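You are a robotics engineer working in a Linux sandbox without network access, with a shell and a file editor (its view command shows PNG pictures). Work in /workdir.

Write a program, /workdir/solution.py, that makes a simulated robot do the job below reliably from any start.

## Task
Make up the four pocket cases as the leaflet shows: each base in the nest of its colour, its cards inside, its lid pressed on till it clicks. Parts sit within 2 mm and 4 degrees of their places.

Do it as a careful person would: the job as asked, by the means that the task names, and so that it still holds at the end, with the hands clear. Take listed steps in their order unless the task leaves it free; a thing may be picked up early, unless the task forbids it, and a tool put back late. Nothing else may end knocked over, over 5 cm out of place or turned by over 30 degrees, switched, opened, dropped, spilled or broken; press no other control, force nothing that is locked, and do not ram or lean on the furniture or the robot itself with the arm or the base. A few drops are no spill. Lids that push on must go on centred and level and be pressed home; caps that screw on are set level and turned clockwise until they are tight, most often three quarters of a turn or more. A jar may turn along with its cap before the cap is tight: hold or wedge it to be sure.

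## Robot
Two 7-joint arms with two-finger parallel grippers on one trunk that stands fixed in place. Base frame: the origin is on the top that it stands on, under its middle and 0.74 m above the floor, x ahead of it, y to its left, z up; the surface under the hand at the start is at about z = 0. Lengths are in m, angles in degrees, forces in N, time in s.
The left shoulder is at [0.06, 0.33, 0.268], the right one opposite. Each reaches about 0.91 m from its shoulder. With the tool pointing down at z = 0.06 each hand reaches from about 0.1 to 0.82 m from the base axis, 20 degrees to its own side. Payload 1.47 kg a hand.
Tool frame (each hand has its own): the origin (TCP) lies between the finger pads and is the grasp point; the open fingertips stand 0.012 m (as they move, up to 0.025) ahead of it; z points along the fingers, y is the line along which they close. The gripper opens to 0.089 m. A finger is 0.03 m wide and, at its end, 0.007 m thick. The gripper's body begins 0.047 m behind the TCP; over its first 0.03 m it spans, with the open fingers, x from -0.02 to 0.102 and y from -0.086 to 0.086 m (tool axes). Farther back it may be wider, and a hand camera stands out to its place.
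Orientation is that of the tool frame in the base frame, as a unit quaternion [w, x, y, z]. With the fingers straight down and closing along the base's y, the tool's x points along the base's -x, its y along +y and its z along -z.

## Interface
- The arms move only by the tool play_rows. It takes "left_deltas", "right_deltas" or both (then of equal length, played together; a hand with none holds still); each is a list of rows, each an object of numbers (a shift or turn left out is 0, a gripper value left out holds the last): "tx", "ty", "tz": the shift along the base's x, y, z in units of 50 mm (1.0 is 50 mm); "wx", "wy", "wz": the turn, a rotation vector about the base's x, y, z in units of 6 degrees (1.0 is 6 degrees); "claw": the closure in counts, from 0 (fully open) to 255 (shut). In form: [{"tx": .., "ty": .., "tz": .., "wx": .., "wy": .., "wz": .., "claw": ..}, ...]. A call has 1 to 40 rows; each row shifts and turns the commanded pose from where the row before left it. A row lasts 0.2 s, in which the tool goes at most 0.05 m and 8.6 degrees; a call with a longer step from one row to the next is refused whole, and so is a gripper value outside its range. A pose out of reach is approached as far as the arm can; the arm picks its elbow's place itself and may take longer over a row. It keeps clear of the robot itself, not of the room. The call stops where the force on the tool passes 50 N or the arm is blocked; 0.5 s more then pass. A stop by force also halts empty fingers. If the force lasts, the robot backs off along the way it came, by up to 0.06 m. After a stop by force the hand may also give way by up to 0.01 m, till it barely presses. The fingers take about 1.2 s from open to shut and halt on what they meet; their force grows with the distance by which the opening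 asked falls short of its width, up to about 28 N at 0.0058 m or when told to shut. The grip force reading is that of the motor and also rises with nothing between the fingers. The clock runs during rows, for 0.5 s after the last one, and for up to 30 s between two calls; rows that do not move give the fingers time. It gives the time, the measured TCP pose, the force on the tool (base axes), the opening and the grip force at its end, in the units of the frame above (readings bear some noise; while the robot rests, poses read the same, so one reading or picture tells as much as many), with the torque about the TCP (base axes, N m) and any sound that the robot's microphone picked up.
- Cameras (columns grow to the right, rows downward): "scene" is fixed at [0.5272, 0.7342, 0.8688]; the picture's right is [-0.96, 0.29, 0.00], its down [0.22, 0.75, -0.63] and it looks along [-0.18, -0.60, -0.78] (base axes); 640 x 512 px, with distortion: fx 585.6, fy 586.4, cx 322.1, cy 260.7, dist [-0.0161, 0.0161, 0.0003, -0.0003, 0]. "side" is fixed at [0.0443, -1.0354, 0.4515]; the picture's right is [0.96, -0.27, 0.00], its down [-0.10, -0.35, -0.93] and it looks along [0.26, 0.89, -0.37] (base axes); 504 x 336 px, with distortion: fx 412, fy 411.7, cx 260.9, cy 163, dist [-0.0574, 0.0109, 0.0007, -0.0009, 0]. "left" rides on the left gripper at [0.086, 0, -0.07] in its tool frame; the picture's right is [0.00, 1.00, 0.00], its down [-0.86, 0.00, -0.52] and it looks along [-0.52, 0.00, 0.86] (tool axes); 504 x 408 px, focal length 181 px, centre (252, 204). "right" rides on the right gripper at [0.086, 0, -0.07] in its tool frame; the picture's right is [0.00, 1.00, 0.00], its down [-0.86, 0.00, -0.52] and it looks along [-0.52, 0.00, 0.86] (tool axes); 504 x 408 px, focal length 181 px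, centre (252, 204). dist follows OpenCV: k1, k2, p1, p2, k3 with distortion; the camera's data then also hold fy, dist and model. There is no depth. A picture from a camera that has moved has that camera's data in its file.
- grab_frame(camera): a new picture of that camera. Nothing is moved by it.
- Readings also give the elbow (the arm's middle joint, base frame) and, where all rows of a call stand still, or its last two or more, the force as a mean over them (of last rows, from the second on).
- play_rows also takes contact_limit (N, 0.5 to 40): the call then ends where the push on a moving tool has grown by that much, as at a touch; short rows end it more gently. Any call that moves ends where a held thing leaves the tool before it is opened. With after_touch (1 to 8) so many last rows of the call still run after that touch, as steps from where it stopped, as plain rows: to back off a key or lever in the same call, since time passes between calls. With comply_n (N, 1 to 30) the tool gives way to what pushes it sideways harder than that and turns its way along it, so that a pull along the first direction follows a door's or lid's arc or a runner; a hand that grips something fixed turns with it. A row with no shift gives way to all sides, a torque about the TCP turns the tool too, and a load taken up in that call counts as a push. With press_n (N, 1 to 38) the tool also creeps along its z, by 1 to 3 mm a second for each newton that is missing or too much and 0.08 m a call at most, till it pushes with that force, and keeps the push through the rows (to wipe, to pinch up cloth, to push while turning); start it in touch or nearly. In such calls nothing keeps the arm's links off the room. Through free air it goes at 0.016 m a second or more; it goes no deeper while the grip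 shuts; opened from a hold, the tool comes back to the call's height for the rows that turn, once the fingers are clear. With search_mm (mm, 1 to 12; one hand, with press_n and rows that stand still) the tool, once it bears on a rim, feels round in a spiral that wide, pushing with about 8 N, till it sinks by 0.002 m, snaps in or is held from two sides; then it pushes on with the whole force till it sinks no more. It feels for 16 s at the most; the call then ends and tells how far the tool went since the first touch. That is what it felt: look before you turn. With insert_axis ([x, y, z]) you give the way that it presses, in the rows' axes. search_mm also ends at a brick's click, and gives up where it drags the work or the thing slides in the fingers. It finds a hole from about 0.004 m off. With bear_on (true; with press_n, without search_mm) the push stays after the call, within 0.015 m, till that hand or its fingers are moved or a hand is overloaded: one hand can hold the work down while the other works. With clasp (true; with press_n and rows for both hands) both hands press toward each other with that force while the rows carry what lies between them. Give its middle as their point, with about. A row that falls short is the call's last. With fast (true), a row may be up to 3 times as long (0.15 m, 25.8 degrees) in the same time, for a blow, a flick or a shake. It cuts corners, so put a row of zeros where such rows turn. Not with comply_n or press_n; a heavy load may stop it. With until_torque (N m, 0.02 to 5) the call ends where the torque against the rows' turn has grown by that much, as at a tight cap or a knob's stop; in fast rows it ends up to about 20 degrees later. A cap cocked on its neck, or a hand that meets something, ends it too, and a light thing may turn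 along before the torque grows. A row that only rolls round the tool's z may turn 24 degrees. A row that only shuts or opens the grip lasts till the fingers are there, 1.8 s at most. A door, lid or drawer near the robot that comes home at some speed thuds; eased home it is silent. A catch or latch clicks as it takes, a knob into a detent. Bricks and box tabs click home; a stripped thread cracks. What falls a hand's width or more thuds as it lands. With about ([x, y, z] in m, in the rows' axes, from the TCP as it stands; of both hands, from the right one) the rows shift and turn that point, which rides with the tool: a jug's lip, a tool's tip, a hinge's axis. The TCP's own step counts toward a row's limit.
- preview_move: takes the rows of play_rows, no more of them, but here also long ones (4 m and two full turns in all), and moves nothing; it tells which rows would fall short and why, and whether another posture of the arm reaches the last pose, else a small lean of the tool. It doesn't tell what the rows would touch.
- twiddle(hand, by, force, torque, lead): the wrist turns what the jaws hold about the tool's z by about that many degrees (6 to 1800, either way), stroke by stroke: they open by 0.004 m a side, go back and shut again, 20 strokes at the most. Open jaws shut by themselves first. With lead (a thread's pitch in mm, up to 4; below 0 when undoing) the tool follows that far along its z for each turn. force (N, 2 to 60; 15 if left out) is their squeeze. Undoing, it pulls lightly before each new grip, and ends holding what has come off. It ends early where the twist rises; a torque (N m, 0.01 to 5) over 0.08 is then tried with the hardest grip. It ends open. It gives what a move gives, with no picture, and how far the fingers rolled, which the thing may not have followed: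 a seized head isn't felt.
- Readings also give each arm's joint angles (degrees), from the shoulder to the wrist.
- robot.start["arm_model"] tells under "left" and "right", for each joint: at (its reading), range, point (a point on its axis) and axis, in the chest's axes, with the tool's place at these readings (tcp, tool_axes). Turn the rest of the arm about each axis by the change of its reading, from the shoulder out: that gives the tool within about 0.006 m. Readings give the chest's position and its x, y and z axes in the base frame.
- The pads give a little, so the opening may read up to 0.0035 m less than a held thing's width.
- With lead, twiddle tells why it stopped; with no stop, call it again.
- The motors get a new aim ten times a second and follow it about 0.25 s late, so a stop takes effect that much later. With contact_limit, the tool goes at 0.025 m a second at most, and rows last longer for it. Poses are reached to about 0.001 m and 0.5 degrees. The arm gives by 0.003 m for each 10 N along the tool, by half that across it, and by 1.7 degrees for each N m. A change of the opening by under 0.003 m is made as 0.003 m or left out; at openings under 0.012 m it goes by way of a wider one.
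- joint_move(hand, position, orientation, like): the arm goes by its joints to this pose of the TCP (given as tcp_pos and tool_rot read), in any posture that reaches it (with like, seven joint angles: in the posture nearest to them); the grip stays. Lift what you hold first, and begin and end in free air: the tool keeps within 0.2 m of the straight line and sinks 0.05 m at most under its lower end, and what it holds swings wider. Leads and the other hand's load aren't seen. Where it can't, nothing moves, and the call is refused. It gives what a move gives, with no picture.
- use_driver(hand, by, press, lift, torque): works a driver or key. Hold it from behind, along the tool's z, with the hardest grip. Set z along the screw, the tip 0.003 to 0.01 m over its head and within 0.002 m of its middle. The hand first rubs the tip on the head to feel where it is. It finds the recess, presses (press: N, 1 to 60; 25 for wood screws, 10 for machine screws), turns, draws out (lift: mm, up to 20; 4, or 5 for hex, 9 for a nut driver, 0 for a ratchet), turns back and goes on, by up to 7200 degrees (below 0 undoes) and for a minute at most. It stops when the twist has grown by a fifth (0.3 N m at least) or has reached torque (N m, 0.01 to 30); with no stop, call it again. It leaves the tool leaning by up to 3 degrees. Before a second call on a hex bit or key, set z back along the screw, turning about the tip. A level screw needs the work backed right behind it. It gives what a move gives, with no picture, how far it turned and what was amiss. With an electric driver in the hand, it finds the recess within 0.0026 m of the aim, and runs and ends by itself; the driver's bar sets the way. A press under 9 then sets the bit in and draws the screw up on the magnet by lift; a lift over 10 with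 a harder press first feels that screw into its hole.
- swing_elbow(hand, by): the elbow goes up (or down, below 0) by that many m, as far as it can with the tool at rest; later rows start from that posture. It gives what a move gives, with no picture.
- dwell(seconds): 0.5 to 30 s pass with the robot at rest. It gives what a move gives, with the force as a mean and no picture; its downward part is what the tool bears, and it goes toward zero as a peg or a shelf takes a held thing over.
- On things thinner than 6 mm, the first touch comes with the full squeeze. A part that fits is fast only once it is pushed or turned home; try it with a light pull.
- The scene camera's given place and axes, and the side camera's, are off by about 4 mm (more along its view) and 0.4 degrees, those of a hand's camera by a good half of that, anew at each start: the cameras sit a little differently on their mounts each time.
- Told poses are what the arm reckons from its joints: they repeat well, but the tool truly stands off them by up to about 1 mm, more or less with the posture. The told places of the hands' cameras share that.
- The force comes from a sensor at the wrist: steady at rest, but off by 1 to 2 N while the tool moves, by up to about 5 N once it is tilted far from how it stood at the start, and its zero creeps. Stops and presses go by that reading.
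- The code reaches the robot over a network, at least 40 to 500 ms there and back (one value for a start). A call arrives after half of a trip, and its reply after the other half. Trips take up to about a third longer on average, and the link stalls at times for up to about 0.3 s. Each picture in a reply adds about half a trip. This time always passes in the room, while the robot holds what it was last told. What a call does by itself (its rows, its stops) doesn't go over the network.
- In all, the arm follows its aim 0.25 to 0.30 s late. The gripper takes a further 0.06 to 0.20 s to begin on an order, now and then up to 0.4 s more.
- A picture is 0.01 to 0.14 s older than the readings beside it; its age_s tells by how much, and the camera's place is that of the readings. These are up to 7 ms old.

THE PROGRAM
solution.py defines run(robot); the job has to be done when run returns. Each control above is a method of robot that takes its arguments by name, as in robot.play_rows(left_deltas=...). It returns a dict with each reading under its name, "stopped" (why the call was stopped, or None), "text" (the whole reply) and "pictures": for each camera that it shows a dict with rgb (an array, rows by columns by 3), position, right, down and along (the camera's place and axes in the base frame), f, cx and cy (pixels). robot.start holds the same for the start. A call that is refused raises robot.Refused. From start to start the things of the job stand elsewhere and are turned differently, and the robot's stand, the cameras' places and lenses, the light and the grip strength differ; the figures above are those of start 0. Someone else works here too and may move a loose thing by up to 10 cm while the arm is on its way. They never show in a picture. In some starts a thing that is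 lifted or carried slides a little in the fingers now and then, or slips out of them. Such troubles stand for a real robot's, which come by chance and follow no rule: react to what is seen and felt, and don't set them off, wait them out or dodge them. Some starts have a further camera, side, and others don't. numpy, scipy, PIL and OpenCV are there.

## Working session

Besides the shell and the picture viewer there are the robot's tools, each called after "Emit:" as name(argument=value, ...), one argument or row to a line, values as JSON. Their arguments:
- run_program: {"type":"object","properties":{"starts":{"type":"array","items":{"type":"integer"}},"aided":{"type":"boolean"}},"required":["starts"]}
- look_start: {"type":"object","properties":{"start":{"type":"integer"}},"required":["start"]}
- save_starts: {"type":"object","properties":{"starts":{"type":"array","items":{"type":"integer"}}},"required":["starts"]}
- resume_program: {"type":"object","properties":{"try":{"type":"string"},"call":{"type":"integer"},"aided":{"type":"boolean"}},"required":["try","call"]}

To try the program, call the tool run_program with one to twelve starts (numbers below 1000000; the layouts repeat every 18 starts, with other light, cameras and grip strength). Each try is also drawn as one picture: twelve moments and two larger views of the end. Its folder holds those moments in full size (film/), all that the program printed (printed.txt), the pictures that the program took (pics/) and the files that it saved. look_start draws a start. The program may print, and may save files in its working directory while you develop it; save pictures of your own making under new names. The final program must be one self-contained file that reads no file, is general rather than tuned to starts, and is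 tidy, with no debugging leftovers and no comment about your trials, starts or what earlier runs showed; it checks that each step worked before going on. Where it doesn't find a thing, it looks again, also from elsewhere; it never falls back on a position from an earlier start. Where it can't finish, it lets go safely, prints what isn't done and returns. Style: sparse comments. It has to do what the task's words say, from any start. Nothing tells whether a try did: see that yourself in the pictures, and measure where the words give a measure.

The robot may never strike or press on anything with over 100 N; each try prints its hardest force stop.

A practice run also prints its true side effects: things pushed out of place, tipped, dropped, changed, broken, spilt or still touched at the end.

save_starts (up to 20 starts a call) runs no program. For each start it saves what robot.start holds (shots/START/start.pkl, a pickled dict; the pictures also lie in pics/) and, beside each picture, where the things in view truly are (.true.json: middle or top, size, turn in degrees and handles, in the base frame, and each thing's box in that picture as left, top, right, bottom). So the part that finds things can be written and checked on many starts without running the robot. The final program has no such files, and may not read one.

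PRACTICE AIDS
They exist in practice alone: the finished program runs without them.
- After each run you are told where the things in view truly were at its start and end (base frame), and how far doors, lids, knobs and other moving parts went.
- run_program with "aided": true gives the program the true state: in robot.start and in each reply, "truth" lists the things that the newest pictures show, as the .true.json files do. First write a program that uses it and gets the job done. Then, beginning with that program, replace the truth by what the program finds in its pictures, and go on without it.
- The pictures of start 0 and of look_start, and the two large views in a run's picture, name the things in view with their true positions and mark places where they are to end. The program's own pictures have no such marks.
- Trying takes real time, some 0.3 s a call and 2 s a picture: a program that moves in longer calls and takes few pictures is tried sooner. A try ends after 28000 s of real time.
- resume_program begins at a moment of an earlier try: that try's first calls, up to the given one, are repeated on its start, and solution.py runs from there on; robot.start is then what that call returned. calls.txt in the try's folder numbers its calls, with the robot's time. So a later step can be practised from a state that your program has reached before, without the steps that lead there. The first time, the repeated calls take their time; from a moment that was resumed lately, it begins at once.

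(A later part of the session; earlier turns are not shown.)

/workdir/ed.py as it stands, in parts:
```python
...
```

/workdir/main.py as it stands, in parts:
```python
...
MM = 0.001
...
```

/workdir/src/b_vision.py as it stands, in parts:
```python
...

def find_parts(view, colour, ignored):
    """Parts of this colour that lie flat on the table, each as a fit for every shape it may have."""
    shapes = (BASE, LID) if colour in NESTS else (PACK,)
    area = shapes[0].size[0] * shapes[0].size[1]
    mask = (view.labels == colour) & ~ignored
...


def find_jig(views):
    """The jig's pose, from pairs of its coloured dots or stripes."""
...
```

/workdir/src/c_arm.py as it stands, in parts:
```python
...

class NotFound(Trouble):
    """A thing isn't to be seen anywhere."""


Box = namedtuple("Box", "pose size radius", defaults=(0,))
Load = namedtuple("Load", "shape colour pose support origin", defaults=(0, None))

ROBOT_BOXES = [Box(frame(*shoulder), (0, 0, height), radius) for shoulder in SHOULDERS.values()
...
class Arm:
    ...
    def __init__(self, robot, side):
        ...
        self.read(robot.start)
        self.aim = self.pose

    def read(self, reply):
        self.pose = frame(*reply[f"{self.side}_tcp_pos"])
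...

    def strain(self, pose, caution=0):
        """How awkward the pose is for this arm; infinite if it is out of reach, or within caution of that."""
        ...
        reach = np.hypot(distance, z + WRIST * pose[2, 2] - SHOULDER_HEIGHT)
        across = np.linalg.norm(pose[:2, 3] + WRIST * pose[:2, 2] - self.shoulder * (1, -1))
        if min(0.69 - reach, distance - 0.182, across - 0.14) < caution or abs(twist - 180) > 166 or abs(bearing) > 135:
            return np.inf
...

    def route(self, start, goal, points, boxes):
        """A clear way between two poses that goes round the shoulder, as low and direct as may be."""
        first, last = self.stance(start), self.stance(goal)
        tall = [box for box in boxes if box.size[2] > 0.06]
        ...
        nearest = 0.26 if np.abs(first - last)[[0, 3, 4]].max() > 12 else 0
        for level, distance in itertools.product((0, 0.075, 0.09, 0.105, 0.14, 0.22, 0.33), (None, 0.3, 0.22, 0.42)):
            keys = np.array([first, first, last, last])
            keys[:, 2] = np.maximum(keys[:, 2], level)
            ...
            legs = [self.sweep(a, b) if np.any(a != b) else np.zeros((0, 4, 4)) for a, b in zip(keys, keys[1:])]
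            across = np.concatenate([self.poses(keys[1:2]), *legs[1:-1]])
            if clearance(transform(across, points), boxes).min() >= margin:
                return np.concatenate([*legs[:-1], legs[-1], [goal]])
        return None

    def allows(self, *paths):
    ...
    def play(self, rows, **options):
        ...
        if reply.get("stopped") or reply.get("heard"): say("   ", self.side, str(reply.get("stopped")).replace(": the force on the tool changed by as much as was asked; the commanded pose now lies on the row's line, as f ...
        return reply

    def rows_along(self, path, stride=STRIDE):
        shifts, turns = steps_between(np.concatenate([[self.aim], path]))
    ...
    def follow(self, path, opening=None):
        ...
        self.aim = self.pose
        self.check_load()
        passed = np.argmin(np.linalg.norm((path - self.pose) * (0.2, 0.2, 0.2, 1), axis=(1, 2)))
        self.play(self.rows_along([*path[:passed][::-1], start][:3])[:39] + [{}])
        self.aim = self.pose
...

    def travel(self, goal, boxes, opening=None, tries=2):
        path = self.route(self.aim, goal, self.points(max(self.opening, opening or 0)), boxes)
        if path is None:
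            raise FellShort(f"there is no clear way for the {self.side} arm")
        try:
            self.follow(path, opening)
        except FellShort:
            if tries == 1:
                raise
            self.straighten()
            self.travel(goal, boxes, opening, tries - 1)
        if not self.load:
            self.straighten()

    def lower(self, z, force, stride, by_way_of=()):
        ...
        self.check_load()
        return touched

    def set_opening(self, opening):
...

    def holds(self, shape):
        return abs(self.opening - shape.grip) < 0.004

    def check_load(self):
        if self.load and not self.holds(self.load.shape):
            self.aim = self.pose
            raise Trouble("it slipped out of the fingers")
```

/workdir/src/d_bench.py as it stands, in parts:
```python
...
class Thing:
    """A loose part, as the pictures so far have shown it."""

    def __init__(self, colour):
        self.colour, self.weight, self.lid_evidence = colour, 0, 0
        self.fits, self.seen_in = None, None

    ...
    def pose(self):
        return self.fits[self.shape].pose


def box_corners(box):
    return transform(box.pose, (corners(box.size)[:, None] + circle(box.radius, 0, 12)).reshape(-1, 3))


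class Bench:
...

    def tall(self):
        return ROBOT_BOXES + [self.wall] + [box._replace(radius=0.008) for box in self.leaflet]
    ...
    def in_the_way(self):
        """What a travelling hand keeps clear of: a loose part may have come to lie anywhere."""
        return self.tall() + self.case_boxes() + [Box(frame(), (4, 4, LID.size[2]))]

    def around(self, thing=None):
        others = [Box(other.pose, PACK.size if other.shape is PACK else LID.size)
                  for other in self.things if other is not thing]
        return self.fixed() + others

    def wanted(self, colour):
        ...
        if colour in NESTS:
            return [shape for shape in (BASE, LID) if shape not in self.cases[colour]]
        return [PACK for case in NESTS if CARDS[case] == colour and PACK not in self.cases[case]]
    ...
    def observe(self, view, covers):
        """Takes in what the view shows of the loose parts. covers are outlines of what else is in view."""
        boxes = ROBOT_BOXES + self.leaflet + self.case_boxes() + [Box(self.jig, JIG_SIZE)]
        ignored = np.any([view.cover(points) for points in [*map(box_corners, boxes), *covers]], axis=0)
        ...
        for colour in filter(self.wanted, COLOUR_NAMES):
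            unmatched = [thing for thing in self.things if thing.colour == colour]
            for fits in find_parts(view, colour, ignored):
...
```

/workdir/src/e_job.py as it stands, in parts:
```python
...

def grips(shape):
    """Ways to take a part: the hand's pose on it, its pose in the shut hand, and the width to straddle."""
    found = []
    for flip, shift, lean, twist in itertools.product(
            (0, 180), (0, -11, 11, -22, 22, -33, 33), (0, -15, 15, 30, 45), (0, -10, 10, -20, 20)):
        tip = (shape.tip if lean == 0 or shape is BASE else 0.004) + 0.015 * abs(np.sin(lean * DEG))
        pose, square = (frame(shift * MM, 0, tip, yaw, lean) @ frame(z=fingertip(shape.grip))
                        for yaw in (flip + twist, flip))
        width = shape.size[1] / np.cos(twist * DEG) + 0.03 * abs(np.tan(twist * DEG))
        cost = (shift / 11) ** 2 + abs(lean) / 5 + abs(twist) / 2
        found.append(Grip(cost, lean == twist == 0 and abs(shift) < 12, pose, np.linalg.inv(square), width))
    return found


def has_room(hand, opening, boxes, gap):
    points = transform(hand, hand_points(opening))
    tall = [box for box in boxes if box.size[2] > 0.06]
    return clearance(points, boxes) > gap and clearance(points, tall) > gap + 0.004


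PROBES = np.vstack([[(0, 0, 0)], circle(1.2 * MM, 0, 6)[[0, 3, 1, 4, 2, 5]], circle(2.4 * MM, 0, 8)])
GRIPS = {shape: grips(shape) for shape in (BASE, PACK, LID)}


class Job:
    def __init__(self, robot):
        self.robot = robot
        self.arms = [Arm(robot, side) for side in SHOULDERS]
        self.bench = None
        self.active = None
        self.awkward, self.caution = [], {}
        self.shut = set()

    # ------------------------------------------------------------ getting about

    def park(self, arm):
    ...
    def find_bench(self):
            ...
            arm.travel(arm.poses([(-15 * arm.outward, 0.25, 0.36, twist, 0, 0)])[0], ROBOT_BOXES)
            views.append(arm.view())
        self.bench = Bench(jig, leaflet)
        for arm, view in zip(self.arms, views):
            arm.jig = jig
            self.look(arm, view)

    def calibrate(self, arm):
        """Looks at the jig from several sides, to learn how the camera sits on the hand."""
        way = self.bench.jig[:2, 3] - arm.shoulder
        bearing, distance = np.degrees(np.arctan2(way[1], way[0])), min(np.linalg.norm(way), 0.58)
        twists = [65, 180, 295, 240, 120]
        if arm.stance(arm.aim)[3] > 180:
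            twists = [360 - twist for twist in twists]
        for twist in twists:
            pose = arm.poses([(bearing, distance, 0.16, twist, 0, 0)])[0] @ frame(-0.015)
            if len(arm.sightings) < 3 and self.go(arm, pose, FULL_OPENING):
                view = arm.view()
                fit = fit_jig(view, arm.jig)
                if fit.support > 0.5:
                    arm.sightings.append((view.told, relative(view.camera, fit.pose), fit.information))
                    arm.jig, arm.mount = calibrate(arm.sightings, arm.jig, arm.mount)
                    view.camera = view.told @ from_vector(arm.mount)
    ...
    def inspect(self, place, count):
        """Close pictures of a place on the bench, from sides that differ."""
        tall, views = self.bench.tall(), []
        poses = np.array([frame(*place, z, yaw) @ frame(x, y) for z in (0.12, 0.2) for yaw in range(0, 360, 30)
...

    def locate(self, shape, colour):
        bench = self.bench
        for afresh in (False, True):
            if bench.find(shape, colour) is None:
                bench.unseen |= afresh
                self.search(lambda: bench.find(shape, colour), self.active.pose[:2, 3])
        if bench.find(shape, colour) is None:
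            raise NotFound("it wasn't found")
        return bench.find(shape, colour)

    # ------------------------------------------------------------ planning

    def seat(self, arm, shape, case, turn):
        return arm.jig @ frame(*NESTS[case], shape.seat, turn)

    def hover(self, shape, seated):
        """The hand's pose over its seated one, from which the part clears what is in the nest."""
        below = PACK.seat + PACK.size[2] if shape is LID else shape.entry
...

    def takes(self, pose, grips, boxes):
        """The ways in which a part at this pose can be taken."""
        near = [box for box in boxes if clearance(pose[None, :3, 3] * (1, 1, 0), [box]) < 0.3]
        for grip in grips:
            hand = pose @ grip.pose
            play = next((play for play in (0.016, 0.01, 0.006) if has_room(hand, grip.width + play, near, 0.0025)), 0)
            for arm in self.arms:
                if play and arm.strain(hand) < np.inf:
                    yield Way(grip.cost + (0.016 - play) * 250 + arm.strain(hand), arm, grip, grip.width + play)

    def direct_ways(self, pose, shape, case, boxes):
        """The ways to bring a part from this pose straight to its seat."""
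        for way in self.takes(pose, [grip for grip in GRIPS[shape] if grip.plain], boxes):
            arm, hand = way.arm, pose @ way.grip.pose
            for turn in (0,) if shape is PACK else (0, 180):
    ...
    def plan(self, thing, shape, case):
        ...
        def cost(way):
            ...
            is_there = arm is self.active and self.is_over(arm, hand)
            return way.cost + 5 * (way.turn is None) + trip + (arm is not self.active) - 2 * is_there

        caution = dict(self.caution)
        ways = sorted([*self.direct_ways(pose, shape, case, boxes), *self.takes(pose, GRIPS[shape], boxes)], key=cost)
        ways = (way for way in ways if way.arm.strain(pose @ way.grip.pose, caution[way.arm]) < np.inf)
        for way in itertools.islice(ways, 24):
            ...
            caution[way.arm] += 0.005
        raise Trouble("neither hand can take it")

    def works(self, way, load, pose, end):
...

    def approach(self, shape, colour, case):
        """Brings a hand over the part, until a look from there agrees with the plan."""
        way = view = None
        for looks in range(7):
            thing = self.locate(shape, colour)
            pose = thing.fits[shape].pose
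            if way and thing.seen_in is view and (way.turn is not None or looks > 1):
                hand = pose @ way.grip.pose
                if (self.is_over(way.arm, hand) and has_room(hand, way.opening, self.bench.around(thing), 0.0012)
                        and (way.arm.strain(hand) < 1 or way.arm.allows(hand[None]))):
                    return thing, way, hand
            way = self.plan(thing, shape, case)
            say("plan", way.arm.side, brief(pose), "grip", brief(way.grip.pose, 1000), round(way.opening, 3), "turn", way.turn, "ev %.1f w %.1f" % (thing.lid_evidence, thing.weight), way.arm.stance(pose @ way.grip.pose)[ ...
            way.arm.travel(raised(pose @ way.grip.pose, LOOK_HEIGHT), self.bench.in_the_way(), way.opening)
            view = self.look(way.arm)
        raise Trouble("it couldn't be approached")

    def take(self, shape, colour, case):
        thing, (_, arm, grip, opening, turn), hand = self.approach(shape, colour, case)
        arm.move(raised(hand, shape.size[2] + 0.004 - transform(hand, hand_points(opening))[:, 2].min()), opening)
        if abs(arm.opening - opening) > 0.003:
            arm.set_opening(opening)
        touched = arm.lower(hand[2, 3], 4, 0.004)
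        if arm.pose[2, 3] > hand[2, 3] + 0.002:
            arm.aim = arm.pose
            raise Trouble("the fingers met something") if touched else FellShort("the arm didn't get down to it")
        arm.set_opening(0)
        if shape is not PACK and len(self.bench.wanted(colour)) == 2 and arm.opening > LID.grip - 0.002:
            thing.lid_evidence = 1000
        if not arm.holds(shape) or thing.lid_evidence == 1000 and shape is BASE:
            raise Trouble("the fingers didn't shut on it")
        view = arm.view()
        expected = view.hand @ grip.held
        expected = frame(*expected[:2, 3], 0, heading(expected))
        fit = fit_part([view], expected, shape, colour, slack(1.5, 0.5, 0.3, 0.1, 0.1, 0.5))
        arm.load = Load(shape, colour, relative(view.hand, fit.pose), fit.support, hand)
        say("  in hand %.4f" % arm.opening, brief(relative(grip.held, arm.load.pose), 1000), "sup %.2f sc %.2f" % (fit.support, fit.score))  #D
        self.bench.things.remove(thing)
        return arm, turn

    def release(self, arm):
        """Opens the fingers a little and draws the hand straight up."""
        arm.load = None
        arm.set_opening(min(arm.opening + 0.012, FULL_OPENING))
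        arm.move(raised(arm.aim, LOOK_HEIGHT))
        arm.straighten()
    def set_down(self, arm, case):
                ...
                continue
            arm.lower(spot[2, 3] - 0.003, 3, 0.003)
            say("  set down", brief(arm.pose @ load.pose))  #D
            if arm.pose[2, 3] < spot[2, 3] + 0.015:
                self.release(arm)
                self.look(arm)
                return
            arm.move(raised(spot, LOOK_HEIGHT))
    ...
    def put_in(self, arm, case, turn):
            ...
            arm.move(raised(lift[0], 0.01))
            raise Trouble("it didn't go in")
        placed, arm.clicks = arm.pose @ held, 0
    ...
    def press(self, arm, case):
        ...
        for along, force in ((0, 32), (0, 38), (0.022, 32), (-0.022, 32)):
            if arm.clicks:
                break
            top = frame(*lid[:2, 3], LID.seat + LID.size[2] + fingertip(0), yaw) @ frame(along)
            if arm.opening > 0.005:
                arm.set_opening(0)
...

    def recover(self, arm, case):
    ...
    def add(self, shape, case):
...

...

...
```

```bash
cd /workdir && cp -r src /tmp/src_v14 && python3 - <<'E'
from ed import sub
sub('src/b_vision.py','''def find_jig(views):''','''def find_stray(views, spots, shape, colour):
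    """The pose of a part at one of these spots that may lie askew, from views of several sides."""
    def score(poses):
        return colour_score(views, poses, shape, colour)

    def refine(pose):
        return fit_part(views, pose, shape, colour, slack(3, 3, 4, 6, 5, 4), 200)

    spots = spots[np.mean([view.label(spots) == colour for view in views], axis=0) > 0.5]
    if len(spots) < 5:
        return None
    guesses = poses_over(spots, np.linspace(0, 0.035, 1500), 1500)
    guesses, fits = guesses[np.argsort(-score(guesses))], []
    while len(guesses) and len(fits) < 3:
        alike = (np.linalg.norm(guesses[:, :2, 3] - guesses[0, :2, 3], axis=1) < 0.03) & (
            np.abs(guesses[:, :3, 0] @ guesses[0, :3, 0]) > 0.8)
        fits.append(refine(climb(score, guesses[alike], slack(7, 7, 6, 10, 8, 10), 8)))
        guesses = guesses[~alike]
    for y, pitch, roll in ((5, 0, 12), (-5, 0, 12), (5, 0, -12), (-5, 0, -12), (0, 8, 0), (0, -8, 0), (0, 0, 0)):
        fits.append(refine(max(fits, key=lambda fit: fit.score).pose @ frame(0, y * MM, 0, 0, pitch, roll)))
    best = max(fits, key=lambda fit: fit.score)
    say("  stray", brief(best.pose), "score %.2f sup %.2f" % (best.score, best.support))  #D
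    return best.pose if best.score > 0.62 and tilt(best.pose) < 50 else None


def find_jig(views):''')

sub('src/c_arm.py',
'''class NotFound(Trouble):
    """A thing isn't to be seen anywhere."""
''','''class NotFound(Trouble):
    """A thing isn't to be seen anywhere."""


class Jammed(Trouble):
    """A part won't go into its place."""
''',
'''Load = namedtuple("Load", "shape colour pose support origin", defaults=(0, None))''',
'''Load = namedtuple("Load", "shape colour pose width origin support", defaults=(0, None, 0))''',
'''    def strain(self, pose, caution=0):''','''    def across(self, poses):
        """How far the wrist is from the other arm's shoulder."""
        return np.linalg.norm(poses[..., :2, 3] + WRIST * poses[..., :2, 2] - self.shoulder * (1, -1), axis=-1)

    def strain(self, pose, caution=0):''',
'''        across = np.linalg.norm(pose[:2, 3] + WRIST * pose[:2, 2] - self.shoulder * (1, -1))
''','''        across = self.across(pose)
''',
'''    def route(self, start, goal, points, boxes):
        """A clear way between two poses that goes round the shoulder, as low and direct as may be."""
''','''    def routes(self, start, goal, points, boxes):
        """Clear ways between two poses that go round the shoulder, the lowest and most direct first."""
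''',
'''        for level, distance in itertools.product((0, 0.075, 0.09, 0.105, 0.14, 0.22, 0.33), (None, 0.3, 0.22, 0.42)):
''','''        berth = min(0.19, self.across(start), self.across(goal)) - 0.003
        levels = np.unique(np.maximum((0, 0.075, 0.09, 0.105, 0.14, 0.22, 0.33), min(first[2], last[2])))
        for level, distance in itertools.product(levels, (None, 0.3, 0.22, 0.42)):
''',
'''            across = np.concatenate([self.poses(keys[1:2]), *legs[1:-1]])
            if clearance(transform(across, points), boxes).min() >= margin:
                return np.concatenate([*legs[:-1], legs[-1], [goal]])
        return None
''','''            middle = np.concatenate([self.poses(keys[1:2]), *legs[1:-1]])
            if self.across(middle).min() > berth and clearance(transform(middle, points), boxes).min() >= margin:
                yield np.concatenate([*legs, [goal]])

    def route(self, *wishes):
        return next(self.routes(*wishes), None)
''',
'''        return reply

    def rows_along''','''        if self.load and not self.holds():
            self.aim = self.pose
            raise Trouble("it slipped out of the fingers")
        return reply

    def rows_along''',
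'''        self.aim = self.pose
        self.check_load()
        passed''','''        self.aim = self.pose
        passed''',
'''    def travel(self, goal, boxes, opening=None, tries=2):
        path = self.route(self.aim, goal, self.points(max(self.opening, opening or 0)), boxes)
        if path is None:
            raise FellShort(f"there is no clear way for the {self.side} arm")
        try:
            self.follow(path, opening)
        except FellShort:
            if tries == 1:
                raise
            self.straighten()
            self.travel(goal, boxes, opening, tries - 1)
        if not self.load:
            self.straighten()
''','''    def travel(self, goal, boxes, opening=None):
        """Goes to the goal by the first clear route, or failing that by one that the robot allows."""
        for attempt in range(3):
            routes = self.routes(self.aim, goal, self.points(max(self.opening, opening or 0)), boxes)
            path = next((path for path in itertools.islice(routes, max(attempt - 1, 0), 12)
                         if attempt == 0 or self.allows(path)), None)
            if path is None:
                break
            try:
                self.follow(path, opening)
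            except FellShort:
                self.straighten()
                continue
            if not self.load:
                self.straighten()
            return
        raise FellShort(f"there is no way there for the {self.side} arm")
''',
'''        self.check_load()
        return touched
''','''        return touched
''',
'''    def holds(self, shape):
        return abs(self.opening - shape.grip) < 0.004

    def check_load(self):
        if self.load and not self.holds(self.load.shape):
            self.aim = self.pose
            raise Trouble("it slipped out of the fingers")
''','''    def holds(self):
        return self.load is not None and self.opening > min(self.load.width, self.load.shape.grip) - 0.007
''')

sub('src/d_bench.py',
'''    """A loose part, as the pictures so far have shown it."""

    def __init__(self, colour):
        self.colour, self.weight, self.lid_evidence = colour, 0, 0
''','''    """A loose part, as the pictures so far have shown it. A stray doesn't lie flat on the table."""

    def __init__(self, colour, stray=False):
        self.colour, self.stray, self.weight, self.lid_evidence = colour, stray, 0, 0
''',
'''        return self.fits[self.shape].pose

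''','''        return self.fits[self.shape].pose

    @property
    def box(self):
        return Box(self.pose, LID.size if self.shape is BASE and not self.stray else self.shape.size)

''',
'''        return self.tall() + self.case_boxes() + [Box(frame(), (4, 4, LID.size[2]))]

    def around(self, thing=None):
        others = [Box(other.pose, PACK.size if other.shape is PACK else LID.size)
                  for other in self.things if other is not thing]
        return self.fixed() + others
''','''        return self.tall() + self.case_boxes() + self.stray_boxes() + [Box(frame(), (4, 4, LID.size[2]))]

    def around(self, thing=None):
        return self.fixed() + [other.box for other in self.things if other is not thing]

    def note(self, shape, colour, pose, stray=False):
        """Records a part whose place is known."""
        thing = Thing(colour, stray)
        thing.update({kind: Fit(pose, None, 1, kind is shape) for kind in shapes_of(colour)}, 10 if stray else 1.5, None)
        self.things.append(thing)

    def forget(self, colour, place):
        self.things = [thing for thing in self.things
                       if thing.colour != colour or np.linalg.norm(thing.pose[:2, 3] - place) > 0.055]
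''',
'''    def tall(self):''','''    def stray_boxes(self):
        return [thing.box for thing in self.things if thing.stray]

    def tall(self):''',
'''        boxes = ROBOT_BOXES + self.leaflet + self.case_boxes() + [Box(self.jig, JIG_SIZE)]''',
'''        boxes = ROBOT_BOXES + self.leaflet + self.case_boxes() + self.stray_boxes() + [Box(self.jig, JIG_SIZE)]''',
'''            unmatched = [thing for thing in self.things if thing.colour == colour]''',
'''            unmatched = [thing for thing in self.things if thing.colour == colour and not thing.stray]''',
'''            return [shape for shape in (BASE, LID) if shape not in self.cases[colour]]''',
'''            return [shape for shape in shapes_of(colour) if shape not in self.cases[colour]]''')
sub('src/b_vision.py','''    shapes = (BASE, LID) if colour in NESTS else (PACK,)
''','''    shapes = shapes_of(colour)
''','''def find_parts(view''','''def shapes_of(colour):
    return (BASE, LID) if colour in NESTS else (PACK,)


def find_parts(view''')
E
python3 - <<'E'
s=open('/workdir/src/e_job.py').read()
def rep(a,b):
    global s
    assert s.count(a)==1,(s.count(a),a); s=s.replace(a,b)
def between(a,b,new):
    global s
    i=s.index(a); j=s.index(b,i); s=s[:i]+new+s[j:]
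between('def grips(shape):','class Job:','''def grips(shape):
    """Ways to take a part: the hand's pose on it, its pose in the shut hand, and the width to straddle."""
    found = []
    for flip, shift, twist, (lean, rise) in itertools.product(
            (0, 180), (0, -11, 11, -22, 22, -33, 33), (0, -10, 10, -20, 20),
            ((0, 0), (-15, 0), (15, 0), (30, 0), (45, 0), (0, 3.5), (0, 8), (0, 12))):
        lowest = (shape.tip if lean == 0 or shape is BASE else 0.004) + rise * MM
        tip = lowest + 0.015 * abs(np.sin(lean * DEG))
        pose, square = (frame(shift * MM, 0, tip, yaw, lean) @ frame(z=fingertip(shape.grip))
                        for yaw in (flip + twist, flip))
        width = shape.size[1] / np.cos(twist * DEG) + 0.03 * abs(np.tan(twist * DEG))
        cost = (shift / 11) ** 2 + abs(lean) / 5 + abs(twist) / 2 + 30 * rise * MM / shape.size[2] / 4
        if lowest < shape.size[2] - 0.0035:
            found.append(Grip(cost, lean == twist == rise == 0 and abs(shift) < 12, pose, np.linalg.inv(square), width))
    return found


def has_room(hand, opening, boxes, gap):
    points = transform(hand, hand_points(opening))
    tall = [box for box in boxes if box.size[2] > 0.06]
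    return clearance(points, boxes) > gap and clearance(points, tall) > gap + 0.004


def colour_of(shape, case):
    return CARDS[case] if shape is PACK else case


ORDER = (BASE, PACK, LID)
GRIPS = {shape: grips(shape) for shape in ORDER}
PROBES = np.vstack([[(0, 0, 0)], circle(1.2 * MM, 0, 6)[[0, 3, 1, 4, 2, 5]], circle(2.4 * MM, 0, 8)])


''')
rep('''        self.awkward, self.caution = [], {}
        self.shut = set()
''','''        self.shut = set()
        self.doubt = None  # shape, colour and rough place of a part that needs a closer look
        self.places, self.awkward, self.missed, self.caution = {}, [], [], {}
''')
rep('''                    views.append(arm.view())
        return views
''','''                    views.append(arm.view())
                    takers.append(arm)
        return takers, views

    def track_down(self, shape, colour, place):
        """Looks closely for a part round that place; it may lie askew on the jig or on other parts."""
        bench = self.bench
        takers, views = self.inspect(place, 3)
        bench.forget(colour, place)
        spots = grid(*(np.arange(-0.14, 0.141, 0.01) + middle for middle in place), [0.025])
        alike = [thing.box for thing in bench.things if thing.colour == colour and thing.weight > 1]
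        spots = spots[clearance(spots[:, None] * (1, 1, 0), alike + bench.tall()) > 0.005]
        pose = find_stray(views, spots, shape, colour) if len(views) > 1 else None
        if pose is not None:
            bench.forget(colour, pose[:2, 3])
            foot = transform(pose, part_points(shape)) * (1, 1, 0)
            if clearance(foot, bench.around()) < 0.001 or pose[2, 3] > 0.004 or tilt(pose) > 9:
                bench.note(shape, colour, pose, stray=True)
        for arm, view in zip(takers, views):
            self.look(arm, view)
''')
rep('''        """Close pictures of a place on the bench, from sides that differ."""
        tall, views = self.bench.tall(), []''','''        """Close views of a place on the bench, from sides that differ, and the arms that took them."""
        tall, takers, views = self.bench.tall(), [], []''')
between('    def locate(self','    # ------------------------------------------------------------ planning','''    def locate(self, shape, colour):
        bench = self.bench
        last = self.places.get((shape, colour), bench.jig[:2, 3])
        for afresh in (False, True):
            if bench.find(shape, colour) is None:
                bench.unseen |= afresh
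                self.search(lambda: bench.find(shape, colour), last)
            for place in last + circle(0.13, 0, 5)[:, :2] if afresh else (last, bench.jig[:2, 3]):
                if bench.find(shape, colour) is None:
                    self.track_down(shape, colour, place)
        thing = bench.find(shape, colour)
        if thing is None:
            raise NotFound("it wasn't found")
        self.places[shape, colour] = thing.pose[:2, 3]
        return thing

''')
between('    def takes(self','    def direct_ways','''    def takes(self, pose, grips, boxes):
        """The ways in which a part at this pose can be taken."""
        near = [box for box in boxes if clearance(pose[None, :3, 3] * (1, 1, 0), [box]) < 0.3] + [Box(frame(), (4, 4, 0))]
        for grip in grips:
            hand = pose @ grip.pose
            strains = {arm: arm.strain(hand) for arm in self.arms}
            if min(strains.values()) < np.inf and has_room(hand, grip.width, near, 0.001):
                for play in (0.016, 0.01, 0.006):
                    if has_room(hand, grip.width + play, near, 0.0025):
                        yield from (Way(grip.cost + (0.016 - play) * 250 + strain, arm, grip, grip.width + play)
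                                    for arm, strain in strains.items() if strain < np.inf)
                        break

''')
rep('''            return way.cost + 5 * (way.turn is None) + trip + (arm is not self.active) - 2 * is_there
''','''            misses = sum(np.abs((hand - other) * (0.05, 0.05, 0.05, 1)).max() < 0.006 for other in self.missed)
            return way.cost + 5 * (way.turn is None) + trip + (arm is not self.active) - 2 * is_there + 3 * misses
''')
rep('''        ways = sorted([*self.direct_ways(pose, shape, case, boxes), *self.takes(pose, GRIPS[shape], boxes)], key=cost)
''','''        direct = [] if thing.stray else self.direct_ways(pose, shape, case, boxes)
        ways = sorted([*direct, *self.takes(pose, GRIPS[shape], boxes)], key=cost)
''')
rep('''        raise Trouble("neither hand can take it")
''','''        return None
''')
between('    def approach(self','    def release','''    def approach(self, shape, colour, case):
        """Brings a hand over the part, until a look from there agrees with the plan."""
        way = view = None
        for looks in range(6):
            thing = self.locate(shape, colour)
            pose = thing.fits[shape].pose
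            self.doubt = shape, colour, pose[:2, 3]
            if way and (thing.stray or thing.seen_in is view and (way.turn is not None or looks > 1)):
                hand = pose @ way.grip.pose
                if (self.is_over(way.arm, hand) and has_room(hand, way.opening, self.bench.around(thing), 0.0012)
                        and (way.arm.strain(hand) < 1 or way.arm.allows(hand[None]))):
                    return thing, way, hand
            way = self.plan(thing, shape, case)
            if way is None:
                if thing.weight > 2:
                    self.drag(thing, shape)
                raise Trouble("neither hand can take it as it lies")
            say("plan", way.arm.side, brief(pose), "grip", brief(way.grip.pose, 1000), round(way.opening, 3), "turn", way.turn, "ev %.1f w %.1f" % (thing.lid_evidence, thing.weight), way.arm.stance(pose @ way.grip.pose)[[0, 1, 3]].round(2))  #D
            way.arm.travel(raised(pose @ way.grip.pose, LOOK_HEIGHT), self.bench.in_the_way(), way.opening)
            view = self.look(way.arm)
        raise Trouble("it couldn't be approached")

    def drag(self, thing, shape):
        """Slides a part that is hemmed in to where it can be taken, with the shut fingers pressed on it."""
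        pose, boxes = thing.fits[shape].pose, self.bench.around(thing)
        outline = transform(pose, part_points(shape))
        least = min(clearance(outline, boxes), 0.003) - 0.003
        plain = [grip for grip in GRIPS[shape] if grip.plain]
        height = 0.0045 if shape is BASE else shape.size[2]
        options = []
        for shift in np.vstack([circle(length, 0, 16) for length in (0.025, 0.05, 0.08, 0.12)]):
            swept = outline + np.linspace(0, shift, 9)[:, None]
            gaps = clearance(swept, boxes)
            if gaps.min() > least and self.bench.on_table(swept[-1]):
                ease = min((way.cost for way in self.takes(frame(*shift) @ pose, plain, boxes)), default=30)
                options.append((ease + 30 * np.linalg.norm(shift) - 200 * min(gaps[-1], 0.03), shift))
        hands = [frame(*transform(pose, np.array([(along, 0, height)]))[0], heading(pose) + yaw, lean)
                 @ frame(z=fingertip(0) + 0.015 * np.tan(lean * DEG))
                 for lean in (0, 25) for along in (0, -0.022, 0.022) for yaw in (0, 180, 90, 270)]
        tries = ((arm, hand, frame(*shift) @ hand) for _, shift in sorted(options, key=lambda option: option[0])[:4]
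                 for hand in hands for arm in self.arms)
        tries = ((arm, *ends) for arm, *ends in tries
                 if all(arm.strain(end) < 6 and has_room(end, 0, boxes, 0.002) for end in ends))
        for arm, start, end in itertools.islice(tries, 8):
            if self.go(arm, raised(start, LOOK_HEIGHT), 0) and arm.allows(np.array([start, end])):
                arm.set_opening(0)
                arm.move(raised(start, 0.01))
                arm.lower(start[2, 3] - 0.01, 3, 0.003)
                arm.play(arm.rows_along([end @ relative(start, arm.aim)], 0.008) + [{}], press_n=6)
                arm.aim = arm.pose
                say("  dragged", brief(start), brief(end), brief(arm.pose))  #D
                self.bench.things.remove(thing)
                self.doubt = shape, thing.colour, (end @ relative(start, pose))[:2, 3]
                arm.move(raised(arm.aim, LOOK_HEIGHT))
                return

    def grasp(self, arm, hand, opening, top):
        """Goes down round a part whose top is at that height, and shuts the fingers."""
        arm.move(raised(hand, top + 0.004 - transform(hand, hand_points(opening))[:, 2].min()), opening)
        if abs(arm.opening - opening) > 0.003:
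            arm.set_opening(opening)
        if arm.lower(hand[2, 3], 4, 0.004):
            raise Trouble("the fingers met something")
        if arm.pose[2, 3] > hand[2, 3] + 0.002:
            arm.aim = arm.pose
            raise FellShort("the arm didn't get down to it")
        arm.set_opening(0)
        if arm.opening < 0.045:
            raise Trouble("the fingers didn't shut on it")

    def take(self, shape, colour, case):
        """Takes the part up, and tells the turn with which it goes to its seat: None if it has to be taken anew."""
        thing, (_, arm, grip, opening, turn), hand = self.approach(shape, colour, case)
        try:
            self.grasp(arm, hand, opening, box_corners(thing.box)[:, 2].max())
            if turn is not None and shape is BASE and abs(arm.opening - LID.grip) < 0.0015:
                thing.lid_evidence, self.doubt = max(thing.lid_evidence, 0) + 30, None
                raise Trouble("it is as wide as a lid")
        except Trouble:
            self.missed.append(hand)
            self.release(arm, 0.012 if arm.opening > 0.045 else opening)
            raise
        arm.load = Load(shape, colour, grip.held, arm.opening, hand)
        self.bench.things.remove(thing)
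        self.doubt = None
        if turn is None or abs(arm.opening - shape.grip) > 0.002:
            self.awkward.append(thing.pose)
            return None
        view = arm.view()
        expected = view.hand @ grip.held
        expected = frame(*expected[:2, 3], 0, heading(expected))
        fit = fit_part([view], expected, shape, colour, slack(1.5, 0.5, 0.3, 0.1, 0.1, 0.5))
        arm.load = arm.load._replace(pose=relative(view.hand, fit.pose), support=fit.support)
        say("  in hand %.4f" % arm.opening, brief(relative(grip.held, arm.load.pose), 1000), "sup %.2f sc %.2f" % (fit.support, fit.score))  #D
        return turn

''')
rep('''    def release(self, arm):
        """Opens the fingers a little and draws the hand straight up."""
        arm.load = None
        arm.set_opening(min(arm.opening + 0.012, FULL_OPENING))
''','''    def release(self, arm, widen=0.012):
        """Opens the fingers a little and draws the hand straight up."""
        arm.load = None
        arm.set_opening(min(arm.opening + widen, FULL_OPENING))
''')
rep('''            arm.lower(spot[2, 3] - 0.003, 3, 0.003)
''','''            arm.lower(spot[2, 3] - 0.008, 3, 0.003)
''')
rep('''            if arm.pose[2, 3] < spot[2, 3] + 0.015:
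                self.release(arm)
''','''            if arm.pose[2, 3] < spot[2, 3] + 0.015:
                self.bench.note(load.shape, load.colour, spot @ load.pose, tilt(spot @ load.pose) > 1)
                self.release(arm)
''')
rep('''            raise Trouble("it didn't go in")''','''            raise Jammed("it didn't go in")''')
between('    def recover(self','    def finish','''    def recover(self, case=None):
        """Empties the hand, and takes a closer look at a part that has given trouble."""
        arm, load = self.active, self.active.load
        if arm.holds():
            self.set_down(arm, case)
        elif load:
            way_back = (load.origin - arm.pose)[:2, 3]
            place = (arm.pose @ load.pose)[:2, 3] + way_back * 0.05 / max(np.linalg.norm(way_back), 0.1)
            self.doubt, self.places[load.shape, load.colour] = (load.shape, load.colour, place), place
            self.release(arm)
        if self.doubt:
            self.track_down(*self.doubt)
            self.doubt = None

    def add(self, case):
        """Puts the case's next part in, and tells whether that worked. Where a part keeps jamming, the one
        under it is put in anew."""
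        parts, jams = self.bench.cases[case], 0
        wanted = min(len(parts) + 1, len(ORDER))
        self.caution, self.missed = dict.fromkeys(self.arms, 0), []
        for _ in range(12):
            shape = ORDER[min(len(parts), wanted - 1)]
            say("==", shape.name, COLOUR_NAMES[case])  #D
            try:
                self.recover(case)
                if jams == 2 and parts:
                    jams, shape = 0, parts.pop()
                    self.doubt = shape, colour_of(shape, case), self.seat(self.active, shape, case, 0)[:2, 3]
                elif len(parts) < wanted:
                    turn = self.take(shape, colour_of(shape, case), case)
                    if turn is not None:
                        self.put_in(self.active, case, turn)
                if len(parts) == wanted:
                    return shape is not LID or self.press(self.active, case)
            except Trouble as trouble:
                print(f"{COLOUR_NAMES[colour_of(shape, case)]} {shape.name}: {trouble}")
                jams += isinstance(trouble, Jammed)
                self.caution[self.active] += 0.02 * isinstance(trouble, FellShort)
                if isinstance(trouble, NotFound):
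                    break
        self.let_go()
        return False

    def let_go(self):
        """Empties the hand: on clear table if it can, or else on whatever is under it."""
        for _ in range(2):
            try:
                return self.recover()
            except Trouble as trouble:
                print(f"While letting go: {trouble}")
        if self.active.holds():
            self.active.lower(0.02, 3, 0.003)
            self.release(self.active)

    def perform(self):
        self.find_bench()
        for arm in self.arms:
            arm.straighten()
            self.calibrate(arm)
        self.search(self.bench.all_found, self.bench.jig[:2, 3])
        say("things", [(COLOUR_NAMES[t.colour], t.shape.name[0], round(t.weight, 1)) for t in self.bench.things])  #D
        failures = dict.fromkeys(NESTS, 0)

        def rank(case):
            stage = min(len(self.bench.cases[case]), len(ORDER) - 1)
            thing = self.bench.find(ORDER[stage], colour_of(ORDER[stage], case))
            return failures[case], stage, np.linalg.norm(thing.pose[:2, 3] - self.active.shoulder) if thing else np.inf

        while waiting := [case for case in NESTS if case not in self.shut and failures[case] < 2]:
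            case = min(waiting, key=rank)
            failures[case] += not self.add(case)

''')
rep('''            self.let_go(self.active)
            self.park''','''            self.let_go()
            self.park''')
rep('''        if arm.clicks:
            self.shut.add(case)
''','''        if arm.clicks:
            self.shut.add(case)
        return case in self.shut
''')
rep('''for shape in (BASE, PACK, LID) if shape not in inside]''','''for shape in ORDER if shape not in inside]''')
open('/workdir/src/e_job.py','w').write(s)
E
python3 --version; OMP_NUM_THREADS=1 python3 mock.py 11 | tail -5 | cut -c1-200
```

```text
Python 3.13.15
The red case is made up.
The blue case is made up.
The green case is made up.
The black case is made up.
layout 11 bad [] hits 0 calls 281 est 442s robot 335s cpu 37s looks 0 relocs -12
```

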